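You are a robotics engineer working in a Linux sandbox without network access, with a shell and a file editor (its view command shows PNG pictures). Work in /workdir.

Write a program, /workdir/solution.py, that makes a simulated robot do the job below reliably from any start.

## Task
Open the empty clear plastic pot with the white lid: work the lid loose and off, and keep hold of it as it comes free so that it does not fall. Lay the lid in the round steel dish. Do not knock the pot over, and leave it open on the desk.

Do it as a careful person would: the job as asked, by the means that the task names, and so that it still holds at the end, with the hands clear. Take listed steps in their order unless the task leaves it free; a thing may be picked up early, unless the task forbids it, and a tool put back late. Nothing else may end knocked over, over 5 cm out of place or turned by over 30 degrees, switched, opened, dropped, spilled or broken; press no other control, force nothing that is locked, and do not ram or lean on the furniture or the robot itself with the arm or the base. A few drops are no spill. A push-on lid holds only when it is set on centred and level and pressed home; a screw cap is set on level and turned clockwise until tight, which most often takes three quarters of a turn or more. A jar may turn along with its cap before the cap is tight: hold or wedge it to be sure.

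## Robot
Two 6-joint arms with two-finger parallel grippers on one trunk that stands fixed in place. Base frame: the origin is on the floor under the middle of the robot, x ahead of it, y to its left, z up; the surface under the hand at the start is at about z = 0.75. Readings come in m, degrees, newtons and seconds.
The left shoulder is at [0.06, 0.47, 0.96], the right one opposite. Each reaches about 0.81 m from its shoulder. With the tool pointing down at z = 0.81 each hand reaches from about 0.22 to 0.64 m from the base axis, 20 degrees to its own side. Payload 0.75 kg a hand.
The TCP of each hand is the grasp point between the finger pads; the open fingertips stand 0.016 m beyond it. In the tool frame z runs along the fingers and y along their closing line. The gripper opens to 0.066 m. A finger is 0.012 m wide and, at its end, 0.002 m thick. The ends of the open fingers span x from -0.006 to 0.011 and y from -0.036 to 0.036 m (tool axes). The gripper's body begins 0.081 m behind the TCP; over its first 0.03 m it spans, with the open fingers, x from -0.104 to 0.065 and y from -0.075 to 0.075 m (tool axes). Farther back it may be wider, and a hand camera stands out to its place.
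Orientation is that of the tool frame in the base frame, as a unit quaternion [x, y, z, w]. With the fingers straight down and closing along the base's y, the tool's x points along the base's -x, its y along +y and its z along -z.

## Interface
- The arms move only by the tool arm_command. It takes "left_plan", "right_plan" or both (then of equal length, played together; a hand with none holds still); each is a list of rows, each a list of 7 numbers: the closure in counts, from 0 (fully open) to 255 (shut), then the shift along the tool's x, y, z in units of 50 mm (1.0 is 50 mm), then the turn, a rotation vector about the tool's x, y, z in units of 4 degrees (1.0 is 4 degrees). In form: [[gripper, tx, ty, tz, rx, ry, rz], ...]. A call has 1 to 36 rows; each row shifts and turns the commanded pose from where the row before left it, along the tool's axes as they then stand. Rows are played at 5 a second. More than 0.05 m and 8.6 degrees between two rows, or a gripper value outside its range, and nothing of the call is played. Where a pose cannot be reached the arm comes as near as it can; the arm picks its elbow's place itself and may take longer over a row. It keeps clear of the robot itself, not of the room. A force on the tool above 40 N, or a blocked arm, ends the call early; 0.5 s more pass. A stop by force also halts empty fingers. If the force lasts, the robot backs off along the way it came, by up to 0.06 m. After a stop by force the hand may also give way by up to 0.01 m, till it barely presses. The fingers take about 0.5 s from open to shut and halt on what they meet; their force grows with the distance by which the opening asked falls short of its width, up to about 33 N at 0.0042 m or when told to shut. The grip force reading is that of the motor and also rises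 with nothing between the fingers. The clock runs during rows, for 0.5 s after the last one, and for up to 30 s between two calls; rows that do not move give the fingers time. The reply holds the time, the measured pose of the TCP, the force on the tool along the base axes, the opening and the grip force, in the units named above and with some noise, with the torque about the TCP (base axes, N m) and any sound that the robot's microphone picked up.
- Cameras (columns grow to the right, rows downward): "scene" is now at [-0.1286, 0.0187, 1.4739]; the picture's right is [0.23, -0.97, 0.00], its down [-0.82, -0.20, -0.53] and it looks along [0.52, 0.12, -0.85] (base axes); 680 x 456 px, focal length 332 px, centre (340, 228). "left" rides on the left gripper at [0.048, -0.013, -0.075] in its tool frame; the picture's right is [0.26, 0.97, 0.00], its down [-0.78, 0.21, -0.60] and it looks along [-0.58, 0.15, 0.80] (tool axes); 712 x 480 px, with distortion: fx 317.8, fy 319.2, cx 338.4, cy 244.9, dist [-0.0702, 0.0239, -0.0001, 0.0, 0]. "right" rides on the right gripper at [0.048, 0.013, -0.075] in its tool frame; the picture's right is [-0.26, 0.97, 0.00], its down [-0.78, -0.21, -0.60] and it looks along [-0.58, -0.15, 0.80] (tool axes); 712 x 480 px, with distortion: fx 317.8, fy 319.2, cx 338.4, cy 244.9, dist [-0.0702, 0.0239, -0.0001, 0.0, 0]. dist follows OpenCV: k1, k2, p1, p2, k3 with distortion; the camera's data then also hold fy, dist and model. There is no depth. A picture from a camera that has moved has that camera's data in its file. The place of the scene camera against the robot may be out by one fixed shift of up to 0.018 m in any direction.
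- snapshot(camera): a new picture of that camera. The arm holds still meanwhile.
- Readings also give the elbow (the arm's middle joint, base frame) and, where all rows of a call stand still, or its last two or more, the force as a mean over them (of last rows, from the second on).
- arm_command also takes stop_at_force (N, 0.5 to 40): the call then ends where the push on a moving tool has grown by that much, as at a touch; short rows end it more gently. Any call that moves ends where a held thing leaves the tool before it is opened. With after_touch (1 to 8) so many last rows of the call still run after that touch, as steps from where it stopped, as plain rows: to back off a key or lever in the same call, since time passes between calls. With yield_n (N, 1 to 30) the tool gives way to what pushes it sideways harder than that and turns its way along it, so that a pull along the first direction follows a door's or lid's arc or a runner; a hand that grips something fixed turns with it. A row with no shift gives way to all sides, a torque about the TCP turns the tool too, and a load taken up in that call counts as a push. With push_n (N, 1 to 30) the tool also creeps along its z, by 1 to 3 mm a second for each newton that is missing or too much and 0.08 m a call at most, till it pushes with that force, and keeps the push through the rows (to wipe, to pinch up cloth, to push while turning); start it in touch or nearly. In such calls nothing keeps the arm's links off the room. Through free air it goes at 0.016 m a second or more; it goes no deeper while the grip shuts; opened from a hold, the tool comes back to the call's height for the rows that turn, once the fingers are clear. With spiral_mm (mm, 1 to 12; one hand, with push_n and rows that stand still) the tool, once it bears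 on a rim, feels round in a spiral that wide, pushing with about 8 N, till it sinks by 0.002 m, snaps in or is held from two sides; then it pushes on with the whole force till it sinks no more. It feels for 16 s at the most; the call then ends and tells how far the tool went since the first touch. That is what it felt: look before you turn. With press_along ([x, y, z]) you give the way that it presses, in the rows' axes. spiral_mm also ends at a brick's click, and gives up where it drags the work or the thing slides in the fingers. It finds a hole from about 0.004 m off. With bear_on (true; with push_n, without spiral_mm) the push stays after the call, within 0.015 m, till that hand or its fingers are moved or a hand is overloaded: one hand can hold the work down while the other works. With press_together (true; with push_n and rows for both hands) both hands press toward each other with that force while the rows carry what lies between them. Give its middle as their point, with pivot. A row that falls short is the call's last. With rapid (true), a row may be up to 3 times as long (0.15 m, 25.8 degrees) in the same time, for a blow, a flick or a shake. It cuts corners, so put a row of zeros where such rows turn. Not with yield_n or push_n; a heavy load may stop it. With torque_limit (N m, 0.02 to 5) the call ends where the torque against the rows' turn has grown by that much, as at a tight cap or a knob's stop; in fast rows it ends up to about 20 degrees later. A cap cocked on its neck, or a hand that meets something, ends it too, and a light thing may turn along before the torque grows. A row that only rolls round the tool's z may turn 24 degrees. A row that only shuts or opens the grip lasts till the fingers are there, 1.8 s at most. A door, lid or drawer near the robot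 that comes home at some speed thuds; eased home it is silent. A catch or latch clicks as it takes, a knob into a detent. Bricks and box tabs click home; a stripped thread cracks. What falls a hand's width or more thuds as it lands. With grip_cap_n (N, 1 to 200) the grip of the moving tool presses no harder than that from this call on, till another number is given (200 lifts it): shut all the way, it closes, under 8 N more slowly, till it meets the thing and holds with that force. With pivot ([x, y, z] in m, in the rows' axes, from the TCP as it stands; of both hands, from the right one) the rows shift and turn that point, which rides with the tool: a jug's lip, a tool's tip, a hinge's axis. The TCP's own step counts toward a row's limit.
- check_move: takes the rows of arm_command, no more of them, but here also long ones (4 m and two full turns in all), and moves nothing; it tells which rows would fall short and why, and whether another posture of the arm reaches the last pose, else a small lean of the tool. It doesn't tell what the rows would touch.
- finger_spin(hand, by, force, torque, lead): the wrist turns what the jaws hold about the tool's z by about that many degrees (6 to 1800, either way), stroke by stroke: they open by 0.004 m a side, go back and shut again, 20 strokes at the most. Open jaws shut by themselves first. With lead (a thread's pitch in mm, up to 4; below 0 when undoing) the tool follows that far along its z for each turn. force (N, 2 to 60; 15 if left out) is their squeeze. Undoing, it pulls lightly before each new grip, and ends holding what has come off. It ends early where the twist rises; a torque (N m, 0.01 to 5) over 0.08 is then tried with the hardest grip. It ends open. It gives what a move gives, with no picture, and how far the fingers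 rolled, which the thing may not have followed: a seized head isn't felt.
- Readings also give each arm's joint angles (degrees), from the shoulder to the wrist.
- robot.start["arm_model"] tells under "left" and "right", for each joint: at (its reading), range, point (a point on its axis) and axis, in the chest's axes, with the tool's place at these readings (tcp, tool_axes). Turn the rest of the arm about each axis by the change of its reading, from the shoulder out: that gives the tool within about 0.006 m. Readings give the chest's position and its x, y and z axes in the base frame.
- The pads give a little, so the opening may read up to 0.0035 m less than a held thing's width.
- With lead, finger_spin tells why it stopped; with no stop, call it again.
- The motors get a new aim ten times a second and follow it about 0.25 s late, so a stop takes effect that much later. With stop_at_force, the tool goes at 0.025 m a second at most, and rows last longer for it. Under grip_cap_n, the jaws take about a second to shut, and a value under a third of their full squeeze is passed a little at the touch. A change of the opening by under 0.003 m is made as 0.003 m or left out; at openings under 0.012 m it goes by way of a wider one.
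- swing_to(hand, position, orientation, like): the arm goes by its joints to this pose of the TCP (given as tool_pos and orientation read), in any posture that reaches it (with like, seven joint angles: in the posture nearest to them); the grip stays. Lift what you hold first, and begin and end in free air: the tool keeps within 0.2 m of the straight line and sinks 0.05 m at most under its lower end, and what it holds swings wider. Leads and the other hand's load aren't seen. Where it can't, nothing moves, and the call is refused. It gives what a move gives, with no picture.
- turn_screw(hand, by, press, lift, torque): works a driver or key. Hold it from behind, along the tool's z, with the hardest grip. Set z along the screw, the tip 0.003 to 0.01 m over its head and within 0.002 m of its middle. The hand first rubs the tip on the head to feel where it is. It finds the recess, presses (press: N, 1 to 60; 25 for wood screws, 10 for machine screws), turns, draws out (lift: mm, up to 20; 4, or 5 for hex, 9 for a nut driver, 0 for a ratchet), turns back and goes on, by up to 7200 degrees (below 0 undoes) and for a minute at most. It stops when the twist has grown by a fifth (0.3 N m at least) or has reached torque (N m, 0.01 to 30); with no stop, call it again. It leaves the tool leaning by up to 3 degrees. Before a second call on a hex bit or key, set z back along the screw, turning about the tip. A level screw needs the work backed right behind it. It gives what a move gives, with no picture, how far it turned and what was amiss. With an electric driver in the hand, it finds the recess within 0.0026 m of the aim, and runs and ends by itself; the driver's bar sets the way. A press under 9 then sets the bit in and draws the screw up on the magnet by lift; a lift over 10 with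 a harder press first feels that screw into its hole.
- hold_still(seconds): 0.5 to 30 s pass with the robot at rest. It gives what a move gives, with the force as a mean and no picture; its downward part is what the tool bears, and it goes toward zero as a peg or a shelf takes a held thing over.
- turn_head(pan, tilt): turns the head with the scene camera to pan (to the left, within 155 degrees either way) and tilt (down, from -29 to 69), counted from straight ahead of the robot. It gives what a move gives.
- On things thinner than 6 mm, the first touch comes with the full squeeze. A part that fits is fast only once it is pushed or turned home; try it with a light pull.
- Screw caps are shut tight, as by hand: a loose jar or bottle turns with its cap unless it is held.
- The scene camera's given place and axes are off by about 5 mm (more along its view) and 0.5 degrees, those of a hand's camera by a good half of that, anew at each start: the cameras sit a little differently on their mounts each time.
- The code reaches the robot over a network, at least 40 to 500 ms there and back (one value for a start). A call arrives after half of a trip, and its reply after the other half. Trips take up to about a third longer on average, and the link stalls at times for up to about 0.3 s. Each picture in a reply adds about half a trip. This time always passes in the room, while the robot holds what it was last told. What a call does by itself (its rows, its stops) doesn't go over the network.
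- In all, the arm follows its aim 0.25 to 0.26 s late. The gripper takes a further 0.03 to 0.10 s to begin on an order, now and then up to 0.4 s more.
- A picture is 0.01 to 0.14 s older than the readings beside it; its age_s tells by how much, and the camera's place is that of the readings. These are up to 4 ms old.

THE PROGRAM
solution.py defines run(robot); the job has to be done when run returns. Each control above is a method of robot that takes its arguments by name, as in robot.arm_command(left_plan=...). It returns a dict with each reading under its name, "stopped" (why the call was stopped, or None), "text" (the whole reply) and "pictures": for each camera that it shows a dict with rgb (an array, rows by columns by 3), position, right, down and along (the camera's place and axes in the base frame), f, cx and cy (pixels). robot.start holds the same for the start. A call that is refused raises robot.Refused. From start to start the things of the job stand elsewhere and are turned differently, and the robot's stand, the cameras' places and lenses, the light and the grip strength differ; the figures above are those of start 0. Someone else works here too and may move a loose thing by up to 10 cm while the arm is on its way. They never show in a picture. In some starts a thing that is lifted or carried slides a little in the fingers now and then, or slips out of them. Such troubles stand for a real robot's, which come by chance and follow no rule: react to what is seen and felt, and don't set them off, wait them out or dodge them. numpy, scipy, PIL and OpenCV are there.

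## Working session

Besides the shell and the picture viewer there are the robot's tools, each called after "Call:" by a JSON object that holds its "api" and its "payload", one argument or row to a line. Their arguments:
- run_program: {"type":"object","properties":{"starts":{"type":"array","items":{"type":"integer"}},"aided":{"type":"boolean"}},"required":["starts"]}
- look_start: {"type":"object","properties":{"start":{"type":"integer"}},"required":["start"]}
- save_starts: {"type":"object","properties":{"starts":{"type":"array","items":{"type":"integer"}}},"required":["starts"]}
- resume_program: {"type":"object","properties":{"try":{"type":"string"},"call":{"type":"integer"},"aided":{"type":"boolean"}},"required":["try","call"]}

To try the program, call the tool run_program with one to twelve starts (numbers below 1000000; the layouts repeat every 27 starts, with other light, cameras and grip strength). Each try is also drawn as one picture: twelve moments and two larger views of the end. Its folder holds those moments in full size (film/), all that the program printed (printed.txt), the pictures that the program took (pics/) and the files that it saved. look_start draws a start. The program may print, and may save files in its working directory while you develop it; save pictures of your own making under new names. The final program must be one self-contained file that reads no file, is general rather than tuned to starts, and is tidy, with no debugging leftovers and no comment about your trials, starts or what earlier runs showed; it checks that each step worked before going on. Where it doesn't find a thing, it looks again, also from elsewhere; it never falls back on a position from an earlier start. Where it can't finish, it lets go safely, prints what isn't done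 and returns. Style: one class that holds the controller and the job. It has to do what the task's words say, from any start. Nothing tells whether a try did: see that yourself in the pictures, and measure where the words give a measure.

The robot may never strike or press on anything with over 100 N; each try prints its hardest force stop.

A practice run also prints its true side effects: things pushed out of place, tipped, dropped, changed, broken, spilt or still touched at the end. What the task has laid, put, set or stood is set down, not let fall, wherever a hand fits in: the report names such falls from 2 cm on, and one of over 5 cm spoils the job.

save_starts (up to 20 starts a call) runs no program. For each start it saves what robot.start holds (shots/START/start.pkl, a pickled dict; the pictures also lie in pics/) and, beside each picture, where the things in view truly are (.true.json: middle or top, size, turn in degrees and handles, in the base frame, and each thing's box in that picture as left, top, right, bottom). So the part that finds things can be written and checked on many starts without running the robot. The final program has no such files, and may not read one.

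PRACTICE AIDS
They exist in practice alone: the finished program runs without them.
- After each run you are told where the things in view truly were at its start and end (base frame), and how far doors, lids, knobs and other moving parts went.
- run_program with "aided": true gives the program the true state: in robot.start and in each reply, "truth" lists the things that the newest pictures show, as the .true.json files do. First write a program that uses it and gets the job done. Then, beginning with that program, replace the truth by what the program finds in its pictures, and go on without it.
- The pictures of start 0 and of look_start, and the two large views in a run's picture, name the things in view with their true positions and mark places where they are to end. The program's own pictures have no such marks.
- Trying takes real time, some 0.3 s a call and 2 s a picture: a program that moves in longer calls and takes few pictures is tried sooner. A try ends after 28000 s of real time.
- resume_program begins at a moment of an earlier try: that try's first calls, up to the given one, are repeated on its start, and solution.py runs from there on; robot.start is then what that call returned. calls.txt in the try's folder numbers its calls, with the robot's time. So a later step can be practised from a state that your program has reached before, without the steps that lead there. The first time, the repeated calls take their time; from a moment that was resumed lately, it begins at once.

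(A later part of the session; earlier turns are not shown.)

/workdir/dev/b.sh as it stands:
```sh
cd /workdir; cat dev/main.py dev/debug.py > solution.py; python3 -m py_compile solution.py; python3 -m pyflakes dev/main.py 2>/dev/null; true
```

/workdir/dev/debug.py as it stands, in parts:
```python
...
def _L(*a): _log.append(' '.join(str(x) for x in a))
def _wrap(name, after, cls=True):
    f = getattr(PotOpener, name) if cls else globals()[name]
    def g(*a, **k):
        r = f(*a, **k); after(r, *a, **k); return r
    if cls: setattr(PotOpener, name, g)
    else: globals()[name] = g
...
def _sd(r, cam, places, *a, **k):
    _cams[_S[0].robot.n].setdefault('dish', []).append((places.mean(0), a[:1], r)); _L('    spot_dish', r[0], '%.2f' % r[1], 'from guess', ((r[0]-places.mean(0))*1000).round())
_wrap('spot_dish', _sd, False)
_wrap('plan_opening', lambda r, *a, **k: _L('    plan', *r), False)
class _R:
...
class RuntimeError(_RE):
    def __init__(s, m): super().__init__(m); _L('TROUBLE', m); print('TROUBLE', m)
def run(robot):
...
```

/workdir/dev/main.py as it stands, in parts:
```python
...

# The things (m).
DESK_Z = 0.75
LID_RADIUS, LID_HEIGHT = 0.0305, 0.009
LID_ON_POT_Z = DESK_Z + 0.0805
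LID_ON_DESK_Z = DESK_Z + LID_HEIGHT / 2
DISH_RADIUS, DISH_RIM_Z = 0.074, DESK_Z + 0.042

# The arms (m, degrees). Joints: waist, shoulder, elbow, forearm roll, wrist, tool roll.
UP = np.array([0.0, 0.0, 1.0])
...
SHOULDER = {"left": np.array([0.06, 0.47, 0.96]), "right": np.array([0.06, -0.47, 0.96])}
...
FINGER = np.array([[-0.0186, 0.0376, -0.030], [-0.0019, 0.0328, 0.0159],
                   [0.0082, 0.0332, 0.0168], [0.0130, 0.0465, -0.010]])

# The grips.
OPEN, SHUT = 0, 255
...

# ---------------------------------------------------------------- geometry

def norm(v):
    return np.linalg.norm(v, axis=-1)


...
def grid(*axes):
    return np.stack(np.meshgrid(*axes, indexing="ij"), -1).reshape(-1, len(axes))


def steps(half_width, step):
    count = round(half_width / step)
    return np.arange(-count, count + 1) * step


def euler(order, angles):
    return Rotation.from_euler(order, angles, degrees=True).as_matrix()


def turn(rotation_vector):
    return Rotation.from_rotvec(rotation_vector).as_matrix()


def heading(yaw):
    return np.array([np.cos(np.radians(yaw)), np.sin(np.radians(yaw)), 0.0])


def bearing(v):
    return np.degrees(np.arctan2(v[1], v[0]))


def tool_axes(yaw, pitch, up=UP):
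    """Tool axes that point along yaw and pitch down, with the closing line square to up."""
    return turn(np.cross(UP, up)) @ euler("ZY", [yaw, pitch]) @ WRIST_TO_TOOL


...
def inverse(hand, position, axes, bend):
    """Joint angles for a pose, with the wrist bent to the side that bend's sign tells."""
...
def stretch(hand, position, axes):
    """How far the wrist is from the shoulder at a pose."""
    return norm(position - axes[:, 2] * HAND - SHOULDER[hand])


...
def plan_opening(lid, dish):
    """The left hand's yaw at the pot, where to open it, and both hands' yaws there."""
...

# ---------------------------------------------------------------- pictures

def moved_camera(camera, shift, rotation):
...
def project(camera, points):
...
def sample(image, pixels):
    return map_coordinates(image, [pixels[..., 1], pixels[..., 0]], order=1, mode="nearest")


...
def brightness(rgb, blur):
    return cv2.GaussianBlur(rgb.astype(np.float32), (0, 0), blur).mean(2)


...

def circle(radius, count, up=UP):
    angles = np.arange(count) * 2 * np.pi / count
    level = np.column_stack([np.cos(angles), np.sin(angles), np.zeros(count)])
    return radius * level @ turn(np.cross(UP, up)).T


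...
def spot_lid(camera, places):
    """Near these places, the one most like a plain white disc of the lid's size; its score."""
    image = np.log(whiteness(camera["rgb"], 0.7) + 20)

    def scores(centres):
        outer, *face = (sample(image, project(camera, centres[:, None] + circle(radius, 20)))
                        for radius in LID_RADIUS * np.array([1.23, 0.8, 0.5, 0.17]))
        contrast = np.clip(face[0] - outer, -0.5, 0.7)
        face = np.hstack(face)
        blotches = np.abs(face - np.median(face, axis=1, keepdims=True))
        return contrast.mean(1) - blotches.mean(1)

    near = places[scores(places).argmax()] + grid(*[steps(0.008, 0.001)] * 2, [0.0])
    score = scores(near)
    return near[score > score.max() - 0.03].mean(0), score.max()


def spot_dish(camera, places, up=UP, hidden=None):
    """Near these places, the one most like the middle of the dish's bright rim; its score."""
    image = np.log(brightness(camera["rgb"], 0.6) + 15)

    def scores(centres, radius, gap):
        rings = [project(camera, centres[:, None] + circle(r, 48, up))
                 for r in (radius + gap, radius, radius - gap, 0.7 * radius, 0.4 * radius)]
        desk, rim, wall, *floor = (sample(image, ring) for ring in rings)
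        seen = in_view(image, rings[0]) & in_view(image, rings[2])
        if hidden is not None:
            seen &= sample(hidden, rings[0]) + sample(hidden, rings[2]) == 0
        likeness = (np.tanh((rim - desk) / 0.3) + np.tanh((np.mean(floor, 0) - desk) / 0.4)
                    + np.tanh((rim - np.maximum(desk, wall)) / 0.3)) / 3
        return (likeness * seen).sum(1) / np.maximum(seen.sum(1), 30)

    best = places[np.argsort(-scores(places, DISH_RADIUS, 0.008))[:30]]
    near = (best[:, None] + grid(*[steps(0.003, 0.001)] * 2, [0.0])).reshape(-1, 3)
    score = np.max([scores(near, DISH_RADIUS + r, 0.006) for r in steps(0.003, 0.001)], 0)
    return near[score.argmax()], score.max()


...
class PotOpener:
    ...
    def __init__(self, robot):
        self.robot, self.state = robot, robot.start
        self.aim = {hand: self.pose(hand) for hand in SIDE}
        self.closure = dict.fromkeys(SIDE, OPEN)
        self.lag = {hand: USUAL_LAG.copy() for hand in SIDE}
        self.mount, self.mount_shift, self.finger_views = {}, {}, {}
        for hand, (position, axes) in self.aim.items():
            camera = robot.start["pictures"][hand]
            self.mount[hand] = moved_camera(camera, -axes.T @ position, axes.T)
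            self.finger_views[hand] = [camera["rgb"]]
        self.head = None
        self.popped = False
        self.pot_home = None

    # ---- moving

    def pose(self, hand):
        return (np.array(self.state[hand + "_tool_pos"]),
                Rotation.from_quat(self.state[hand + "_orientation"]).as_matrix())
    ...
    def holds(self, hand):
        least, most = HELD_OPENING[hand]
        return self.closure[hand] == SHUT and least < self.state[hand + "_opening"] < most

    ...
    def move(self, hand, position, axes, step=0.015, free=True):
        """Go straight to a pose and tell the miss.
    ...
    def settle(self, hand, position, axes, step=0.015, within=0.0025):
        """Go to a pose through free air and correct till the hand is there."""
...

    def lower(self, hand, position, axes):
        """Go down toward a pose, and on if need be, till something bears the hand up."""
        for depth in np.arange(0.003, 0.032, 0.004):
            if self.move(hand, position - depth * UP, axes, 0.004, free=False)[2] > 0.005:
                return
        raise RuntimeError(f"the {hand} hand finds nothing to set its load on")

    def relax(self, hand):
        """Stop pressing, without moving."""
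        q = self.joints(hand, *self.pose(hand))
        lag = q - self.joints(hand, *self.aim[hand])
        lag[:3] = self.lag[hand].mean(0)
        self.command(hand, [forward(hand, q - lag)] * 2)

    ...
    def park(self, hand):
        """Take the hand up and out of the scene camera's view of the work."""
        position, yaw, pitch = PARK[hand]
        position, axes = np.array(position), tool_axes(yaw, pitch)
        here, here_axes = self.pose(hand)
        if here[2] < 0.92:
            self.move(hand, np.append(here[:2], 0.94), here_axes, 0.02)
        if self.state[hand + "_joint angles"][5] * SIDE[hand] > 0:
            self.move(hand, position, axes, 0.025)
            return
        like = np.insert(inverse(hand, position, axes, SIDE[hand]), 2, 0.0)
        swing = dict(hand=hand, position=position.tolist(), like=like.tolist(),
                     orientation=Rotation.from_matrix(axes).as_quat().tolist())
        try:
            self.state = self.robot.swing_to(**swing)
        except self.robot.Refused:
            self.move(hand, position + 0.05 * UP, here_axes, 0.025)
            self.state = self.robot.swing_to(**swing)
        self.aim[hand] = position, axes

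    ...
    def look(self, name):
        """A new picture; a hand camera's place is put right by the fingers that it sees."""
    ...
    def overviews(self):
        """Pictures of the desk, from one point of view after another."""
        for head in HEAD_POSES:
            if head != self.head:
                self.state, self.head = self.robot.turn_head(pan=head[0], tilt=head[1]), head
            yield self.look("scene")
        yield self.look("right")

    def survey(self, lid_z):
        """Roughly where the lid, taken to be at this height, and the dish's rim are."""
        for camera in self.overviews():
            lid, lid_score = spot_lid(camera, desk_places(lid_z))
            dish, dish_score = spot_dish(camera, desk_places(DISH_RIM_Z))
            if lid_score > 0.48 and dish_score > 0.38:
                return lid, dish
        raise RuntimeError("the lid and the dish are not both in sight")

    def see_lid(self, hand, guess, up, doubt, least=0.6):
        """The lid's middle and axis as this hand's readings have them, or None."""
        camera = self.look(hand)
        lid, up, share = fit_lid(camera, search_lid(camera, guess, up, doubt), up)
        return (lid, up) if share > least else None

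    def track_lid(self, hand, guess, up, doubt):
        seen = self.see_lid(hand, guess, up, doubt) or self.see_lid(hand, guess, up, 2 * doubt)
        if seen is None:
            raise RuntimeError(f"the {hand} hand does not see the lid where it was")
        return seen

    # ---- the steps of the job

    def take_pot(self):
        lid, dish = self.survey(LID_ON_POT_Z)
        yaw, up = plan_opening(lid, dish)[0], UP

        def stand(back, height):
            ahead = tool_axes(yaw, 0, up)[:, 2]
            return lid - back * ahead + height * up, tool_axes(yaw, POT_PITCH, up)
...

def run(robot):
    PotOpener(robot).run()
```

```bash
cd /workdir && cp dev/main.py dev/main_v1.py && python3 - <<'E'
s=open('dev/main.py').read()
def rep(a,b):
    global s
    assert s.count(a)==1,(a,s.count(a))
    s=s.replace(a,b)
def between(a,b,new):
    global s
    i=s.index(a); j=s.index(b,i); s=s[:i]+new+s[j:]
between('# The things (m).','# The arms','''# The things (m).
DESK_Z = 0.75
POT_RADIUS, POT_HEIGHT = 0.028, 0.082
LID_RADIUS, LID_HEIGHT = 0.0305, 0.009
DISH_RADIUS, DISH_RIM_Z = 0.074, DESK_Z + 0.042
LID_ON_POT_Z, LID_IN_DISH_Z, LID_ON_DESK_Z = DESK_Z + 0.0805, DESK_Z + 0.018, DESK_Z + 0.0045

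''')
between('# The grips.','# ------','''# Outer points of an open hand (tool frame).
HAND_HULL = np.array([[x, y * side, z] for side in (1, -1) for x, y, z in (
    (0.008, 0.037, 0.016), (0.014, 0.050, -0.010), (0.020, 0.065, -0.040),
    (-0.020, 0.060, -0.040), (0.030, 0.075, -0.080), (-0.030, 0.075, -0.080),
    (0.065, 0.025, -0.078), (0.035, 0.015, -0.075), (-0.104, 0.030, -0.081))])

# The grips.
OPEN, SHUT = 0, 255
SQUEEZE = 20.0
HELD_OPENING = {"left": (0.049, 0.058), "right": (0.054, 0.063)}
POT_PITCH, LID_PITCH = 25.0, 58.0
POT_GRIP_DEPTH = 0.037
LID_AT_PADS, LID_AT_TIPS = np.array([0.003, 0.0, 0.008]), np.array([0.004, 0.0, 0.017])
CARRY_HEIGHT = 0.014
PARK = {"left": ((0.42, 0.34, 0.98), -60.0, POT_PITCH),
        "right": ((0.36, -0.30, 1.03), 50.0, LID_PITCH)}

# Looking and trying.
HEAD_POSES = ((0.0, 50.0), (20.0, 58.0), (-20.0, 58.0), (0.0, 40.0))
LEAST_SCORE = {"lid": 0.48, "dish": 0.38, "pot": 0.62}
ATTEMPTS = 6


''')
rep("[0.0130, 0.0465, -0.010]])\n\n# Outer","[0.0130, 0.0465, -0.010]])\n# Outer")
rep('''def circle(radius, count, up=UP):
    angles = np.arange(count) * 2 * np.pi / count
    level = np.column_stack([np.cos(angles), np.sin(angles), np.zeros(count)])
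    return radius * level @ turn(np.cross(UP, up)).T
''','''def circle(radius, count):
    angles = np.arange(count) * 2 * np.pi / count
    return radius * np.column_stack([np.cos(angles), np.sin(angles), np.zeros(count)])
''')
rep('''# ---------------------------------------------------------------- pictures
''','''def strain(position, axes):
    """How near the right arm is to its full stretch or a straight wrist; 0 when at ease."""
    bend = inverse("right", position, axes, 1)[4]
    return 1000 * max(stretch("right", position, axes) - 0.555, 0) + max(25 - bend, 0)


def crowd(position, axes, things):
    """By how many mm a hand at this pose lacks room from round things (top middle, radius)."""
    hull = position + HAND_HULL @ axes.T
    room = min(np.maximum(norm((hull - top)[:, :2]) - radius, hull[:, 2] - top[2]).min()
               for top, radius in things)
    return 1000 * max(0.012 - room, 0)


def plan_fetch(lid, dish, things):
    """The right hand's yaw and pitch for picking the lid off the desk."""
    easy, to_dish = (bearing(place - SHOULDER["right"]) for place in (lid, dish))

    def cost(option):
        yaw, pitch = option
        axes = tool_axes(yaw, pitch)
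        grip = lid - axes @ LID_AT_TIPS
        return (strain(grip, axes) + 2 * crowd(grip, axes, things)
                + crowd(grip - 0.02 * heading(yaw), axes, things)
                + min(strain(dish, tool_axes(to_dish + more, pitch)) for more in (0, 40))
                + 0.02 * abs(yaw - easy) + 0.05 * abs(pitch - 70))

    return min(grid(easy + steps(90, 10), np.arange(44, 81, 6)), key=cost)


# ---------------------------------------------------------------- pictures
''')
between('def spot_dish(','# ------','''def spot_dish(camera, places):
    """Near these places, the one most like the middle of the dish's bright rim; its score."""
    image = np.log(brightness(camera["rgb"], 0.6) + 15)

    def scores(centres, radius, gap):
        desk, rim, wall, *floor = (
            sample(image, project(camera, centres[:, None] + circle(r, 48)))
            for r in (radius + gap, radius, radius - gap, 0.7 * radius, 0.4 * radius))
        return np.tanh([(rim - desk) / 0.3, (rim - np.maximum(desk, wall)) / 0.3,
                        (np.mean(floor, 0) - desk) / 0.4]).mean((0, 2))

    best = places[np.argsort(-scores(places, DISH_RADIUS, 0.008))[:30]]
    near = np.vstack([around(place, 0.003, 0.001) for place in best])
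    score = np.max([scores(near, DISH_RADIUS + r, 0.006) for r in steps(0.003, 0.001)], 0)
    return near[score.argmax()], score.max()


def spot_pot(camera, places):
    """Of these places, the one most like the mouth of the upright clear pot; its score."""
    image = np.log(brightness(camera["rgb"], 0.8) + 5)
    toward = bearing(camera["position"] - places.mean(0))
    arc, side = np.linspace(-75, 75, 8), np.linspace(0, 1, 7)
    angles = toward + np.concatenate([arc, [90] * 7, arc + 180, [-90] * 7])
    depths = POT_HEIGHT * np.concatenate([[1] * 8, side, [0] * 8, side])
    axis, outward = places[:, None] - np.outer(depths, UP), np.array([*map(heading, angles)])
    through, beside = (sample(image, project(camera, axis + outward * radius))
                       for radius in (POT_RADIUS - 0.007, POT_RADIUS + 0.005))
    score = np.tanh((beside - through) / 0.15).mean(1)
    return places[score.argmax()], score.max()


SPOT = {"lid": spot_lid, "dish": spot_dish, "pot": spot_pot}


''')
rep("near = places[scores(places).argmax()] + grid(*[steps(0.008, 0.001)] * 2, [0.0])","near = around(places[scores(places).argmax()], 0.008, 0.001)")
rep('''def euler(order''','''def around(place, half_width, step):
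    return place + grid(steps(half_width, step), steps(half_width, step), [0.0])


def over_desk(z):
    return grid(np.arange(0.2, 0.72, 0.004), np.arange(-0.4, 0.46, 0.004), [z])


def euler(order''')
rep('''        self.head = None
        self.popped = False
        self.pot_home = None
''','''        self.head = None
        self.pot = None  # where the pot's mouth is, as the scene camera has it
        self.pot_home = None  # the left hand's pose where it first took the pot
        self.lid_home = None  # the right hand's pose where it last took the lid
        self.lid_offset = None  # that hand's position less the lid's in the scene camera
        self.up = UP  # the vertical, as the right arm's readings have it
        self.popped = self.lid_is_off = False
''')
rep('''            self.move(hand, np.append(here[:2], 0.94), here_axes, 0.02)''','''            self.move(hand, np.append(here[:2], 0.94), here_axes, 0.015)''')
rep('''            self.move(hand, position, axes, 0.025)
''','''            if norm(position - here) > 0.03:
                self.move(hand, position, axes, 0.025, free=False)
''')
rep('''position + 0.05 * UP, here_axes, 0.025)''','''position + 0.05 * UP, here_axes, 0.025, free=False)''')
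between('    def lower(','    def relax(','''    def lower(self, hand, position, axes):
        """Go down to a pose, and on from there, till something bears the hand up."""
        for depth in np.arange(0.0, 0.045, 0.004):
            height = self.pose(hand)[0][2]
            miss = self.move(hand, position - depth * UP, axes, 0.004, free=False)
            if miss[2] > 0.0045 and height - self.pose(hand)[0][2] < 0.0015:
                return
        raise RuntimeError(f"the {hand} hand finds nothing to set its load on")

''')
between('    def survey(','    def see_lid(','''    def find(self, thing, places):
        """Roughly where among these places a thing is."""
        for camera in self.overviews():
            place, score = SPOT[thing](camera, places)
            if score > LEAST_SCORE[thing]:
                return place
        raise RuntimeError(f"the {thing} is not to be seen as it should be")

    def shows(self, thing, places):
        return SPOT[thing](next(self.overviews()), places)[1] > LEAST_SCORE[thing]

''')
between('    # ---- the steps of the job','def run(robot)','''    # ---- the pot

    def take_pot(self):
        """Grip the pot from the side with the left hand."""
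        def stand(back, height, pitch=POT_PITCH):
            ahead = tool_axes(yaw, 0, up)[:, 2]
            return lid - back * ahead + height * up, tool_axes(yaw, pitch, up)

        def check_place():
            if norm(self.find("lid", over_desk(LID_ON_POT_Z)) - self.pot) > 0.008:
                raise RuntimeError("the pot has moved")

        self.pot = lid = self.find("lid", over_desk(LID_ON_POT_Z))
        yaw, up = plan_opening(lid, self.find("dish", over_desk(DISH_RIM_Z)))[0], UP
        self.move("left", *stand(0.115, 0.085, POT_PITCH + 12), 0.02)
        check_place()
        lid, up = self.track_lid("left", lid, up, 0.06)
        self.settle("left", *stand(0.07, 0.05), within=0.006)
        lid, up = self.track_lid("left", lid, up, 0.012)
        for back in (0.06, 0.032):
            self.settle("left", *stand(back, -POT_GRIP_DEPTH), within=0.003)
            check_place()
            seen = self.see_lid("left", lid, up, 0.008)
            if seen:
                # From below, the lid tells its direction well but its distance poorly.
                aside = self.pose("left")[1][:, 1]
                lid = lid + aside * ((seen[0] - lid) @ aside)
        self.settle("left", *stand(0, -POT_GRIP_DEPTH), step=0.005, within=0.003)
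        self.grip("left", SHUT)
        if not self.holds("left"):
            raise RuntimeError("the left hand has missed the pot")
        self.pot_home = self.pot_home or self.pose("left")

    def carry_pot(self, position, axes):
        """Take the pot low over the desk and stand it down with the hand at this pose."""
        here, here_axes = self.pose("left")
        try:
            self.settle("left", here + CARRY_HEIGHT * UP, here_axes, 0.005, within=0.005)
            self.settle("left", position + CARRY_HEIGHT * UP, axes, 0.01, within=0.005)
            self.lower("left", position, axes)
        finally:
            self.pot = self.pot + (self.pose("left")[0] - here) * [1, 1, 0]
        if not self.holds("left"):
            raise RuntimeError("the pot has slipped")

    def bring_pot(self):
        """Stand the pot where both hands reach it; tell the right hand's yaw and pitch."""
        self.pot = self.find("lid", around(self.pot, 0.06, 0.003))
        dish = self.find("dish", over_desk(DISH_RIM_Z))
        _, spot, left_yaw, right_yaw, pitch = plan_opening(self.pot, dish)
        position, axes = self.pose("left")
        swivel = left_yaw - bearing(axes[:, 2])
        if norm(spot - self.pot) > 0.015 or abs(swivel) > 7:
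            self.carry_pot(position + spot - self.pot, euler("Z", swivel) @ axes)
            self.pot = self.find("lid", around(self.pot, 0.06, 0.003))
        return right_yaw, pitch

    def put_pot_back(self):
        """Stand the pot where it was found, if the left hand has it, and take the hand away."""
        if self.holds("left"):
            position, axes = self.pose("left")
            if norm((position - self.pot_home[0])[:2]) > 0.015:
                self.carry_pot(*self.pot_home)
            else:
                self.lower("left", position, axes)
        self.withdraw_left()

    def withdraw_left(self):
        if self.closure["left"] == SHUT:
            self.relax("left")
            self.grip("left", OPEN)
        position, axes = self.pose("left")
        if position[2] < LID_ON_POT_Z + 0.03:
            back = -heading(bearing(axes[:, 2]))
            self.move("left", position + 0.06 * back + 0.02 * UP, axes, 0.006)
        self.park("left")

    # ---- the lid

    def take_lid(self, place, yaw, pitch, on_desk=False):
        """Grip the lid that the scene camera has at place by its edge with the right hand."""
        def stand(back, height):
            axes, ahead = tool_axes(yaw, pitch, up), tool_axes(yaw, 0, up)[:, 2]
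            return lid - axes @ seat - back * ahead + height * up, axes

        lid, up, seat = place, UP, LID_AT_TIPS if on_desk else LID_AT_PADS
        position, axes = stand(0.06, 0.085)
        if on_desk:
            self.move("right", position + POT_HEIGHT * UP, axes, 0.02)
        self.move("right", position, axes, 0.02)
        lid, up = self.track_lid("right", lid, up, 0.05)
        self.settle("right", *stand(0.035, 0.035), within=0.005)
        lid, up = self.track_lid("right", lid, up, 0.01)
        self.settle("right", *stand(0.025, 0), step=0.008, within=0.003)
        for _ in range(4):
            lid, up = self.track_lid("right", lid, up, 0.006)
            if norm(stand(0, 0)[0] - self.pose("right")[0]) < 0.003:
                break
            self.move("right", *stand(0, 0), 0.004)
        if norm(stand(0, 0)[0] - self.pose("right")[0]) > 0.006:
            raise RuntimeError("the right hand does not get round the lid")
        if on_desk:
            self.lower("right", *stand(0, 0))
            self.relax("right")
        self.grip("right", SHUT)
        if not self.holds("right"):
            raise RuntimeError("the right hand has missed the lid")
        self.lid_home, self.up = self.pose("right"), up
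        self.lid_offset = self.lid_home[0] - place

    def work_lid_off(self):
        """Twist the lid to and fro and draw it up, bit by bit, till it is free."""
        def gap():
            return (self.pose("right")[0] - self.pose("left")[0]) @ self.up

        (position, axes), gap_when_on = self.lid_home, gap()
        self.popped, was_loose, self.lid_is_off = False, self.lid_is_off, False
        for stroke in range(1, 15):
            twist = turn(np.radians(3) * (-1) ** stroke * self.up)
            self.move("right", position + 0.006 * stroke * self.up, twist @ axes, 0.003, False)
            if not (self.holds("left") and self.holds("right")):
                raise RuntimeError("a hand has lost its hold while the lid was pulled")
            if gap() - gap_when_on > (0.014 if self.popped or was_loose else 0.05):
                self.lid_is_off = True
                return
        raise RuntimeError("the lid does not come off")

    def carry_lid(self, place, axes):
        """Hold the lid at a place that the scene camera has."""
        self.settle("right", place + self.lid_offset, axes, 0.012, within=0.004)
        if not self.holds("right"):
            raise RuntimeError("the lid has slipped")

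    def lay_lid(self):
        """Take the lid over the dish, see that the dish is still there, and lay it in."""
        def awkwardness(angle):
            pose = dish + self.lid_offset - 0.015 * UP, turn(angle * self.up) @ axes
            return strain(*pose) + crowd(*pose, [(self.pot, POT_RADIUS)]) + 3 * abs(angle)

        axes, dish = self.lid_home[1], self.dish
        clear = LID_ON_POT_Z + 0.024
        for _ in range(3):
            here, here_axes = self.pose("right")
            self.carry_lid(np.append((here - self.lid_offset)[:2], clear), here_axes)
            axes = turn(min(np.radians(steps(90, 5)), key=awkwardness) * self.up) @ axes
            back = -heading(bearing(axes[:, 2]))
            middle = dish + 0.004 * back
            self.carry_lid(np.append(middle[:2], clear), axes)
            self.carry_lid(middle + 0.025 * UP, axes)
            if norm(spot_dish(self.look("scene"), around(dish, 0.12, 0.004))[0] - dish) < 0.01:
                self.lower("right", middle + self.lid_offset - 0.008 * UP, axes)
                self.withdraw_right()
                return
            self.carry_lid(np.append((middle + 0.07 * back)[:2], clear + 0.02), axes)
            self.dish = dish = self.find("dish", over_desk(DISH_RIM_Z))
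        raise RuntimeError("the dish is not under the lid")

    def fetch_lid(self):
        """Pick the lid up from the desk."""
        lid = self.find("lid", over_desk(LID_ON_DESK_Z))
        things = [(self.pot, POT_RADIUS), (self.dish, DISH_RADIUS)]
        self.take_lid(lid, *plan_fetch(lid, self.dish, things), on_desk=True)

    def put_lid_back(self):
        """Set the lid down where it was taken, if the right hand has it, and take that away."""
        if self.holds("right"):
            position, axes = self.lid_home
            here, here_axes = self.pose("right")
            if norm((here - position)[:2]) > 0.01:
                clear = LID_ON_POT_Z + 0.024 + self.lid_offset[2]
                self.move("right", np.append(here[:2], clear), here_axes)
                self.move("right", np.append(position[:2], clear), axes)
            self.lower("right", position + 0.008 * UP, axes)
        self.withdraw_right()

    def withdraw_right(self):
        if self.closure["right"] == SHUT:
            self.relax("right")
            self.grip("right", OPEN)
        self.park("right")

    # ---- the job

    def lid_is_in_dish(self):
        self.dish = self.find("dish", over_desk(DISH_RIM_Z))
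        return norm((self.find("lid", over_desk(LID_IN_DISH_Z)) - self.dish)[:2]) < 0.042

    def attempt(self):
        """Do what is left of the job, from wherever things stand."""
        self.lid_is_off |= self.popped
        if self.lid_is_off and self.holds("right"):
            self.lay_lid()
        else:
            self.put_lid_back()
            if not self.holds("left"):
                self.withdraw_left()
            if not self.lid_is_off or self.shows("lid", around(self.pot, 0.012, 0.002)):
                if not self.holds("left"):
                    self.take_pot()
                yaw, pitch = self.bring_pot()
                self.take_lid(self.pot, yaw, pitch)
                self.work_lid_off()
                self.lay_lid()
        self.put_pot_back()
        if not self.lid_is_in_dish():
            self.fetch_lid()
            self.lay_lid()
            if not self.lid_is_in_dish():
                raise RuntimeError("the lid is not in the dish")

    def succeeds(self, step):
        try:
            step()
        except (RuntimeError, self.robot.Refused) as trouble:
            print(f"Setback: {trouble}.")
            return False
        return True

    def run(self):
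        if not any(self.succeeds(self.attempt) for _ in range(ATTEMPTS)):
            self.succeeds(self.put_lid_back)
            self.succeeds(self.put_pot_back)
            print("Not done: the lid is not", "in the dish." if self.lid_is_off else "off.")
        elif not self.succeeds(lambda: self.find("pot", around(self.pot, 0.04, 0.002))):
            print("Not sure: the lid is in the dish, but the pot is not seen upright.")
        else:
            print("Done: the lid lies in the dish and the pot stands open.")


''')
rep('''        yaw, up = plan_opening(lid, self.find("dish", over_desk(DISH_RIM_Z)))[0], UP
''','''        self.dish = self.find("dish", over_desk(DISH_RIM_Z))
        yaw, up = plan_opening(lid, self.dish)[0], UP
''')
rep('''        dish = self.find("dish", over_desk(DISH_RIM_Z))
        _, spot, left_yaw, right_yaw, pitch = plan_opening(self.pot, dish)''','''        self.dish = self.find("dish", over_desk(DISH_RIM_Z))
        _, spot, left_yaw, right_yaw, pitch = plan_opening(self.pot, self.dish)''')
rep('''        self.pot = None  # where the pot's mouth is, as the scene camera has it
''','''        self.pot = self.dish = None  # the middles of their rims, as the scene camera has them
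''')
open('dev/main.py','w').write(s)
d=open('dev/debug.py').read()
d=d.replace("_wrap('plan_opening'","_wrap('spot_pot', lambda r, *a, **k: _L('    spot_pot', r[0], '%.2f' % r[1]), False)\nSPOT.update(lid=spot_lid, dish=spot_dish, pot=spot_pot)\n_wrap('plan_fetch', lambda r, *a, **k: _L('    fetch', *r), False)\n_wrap('plan_opening'").replace("; print('TROUBLE', m)","").replace(", 'from guess', ((r[0]-places.mean(0))*1000).round()","")
open('dev/debug.py','w').write(d)
E
sh dev/b.sh
```

```text
(no output)
```

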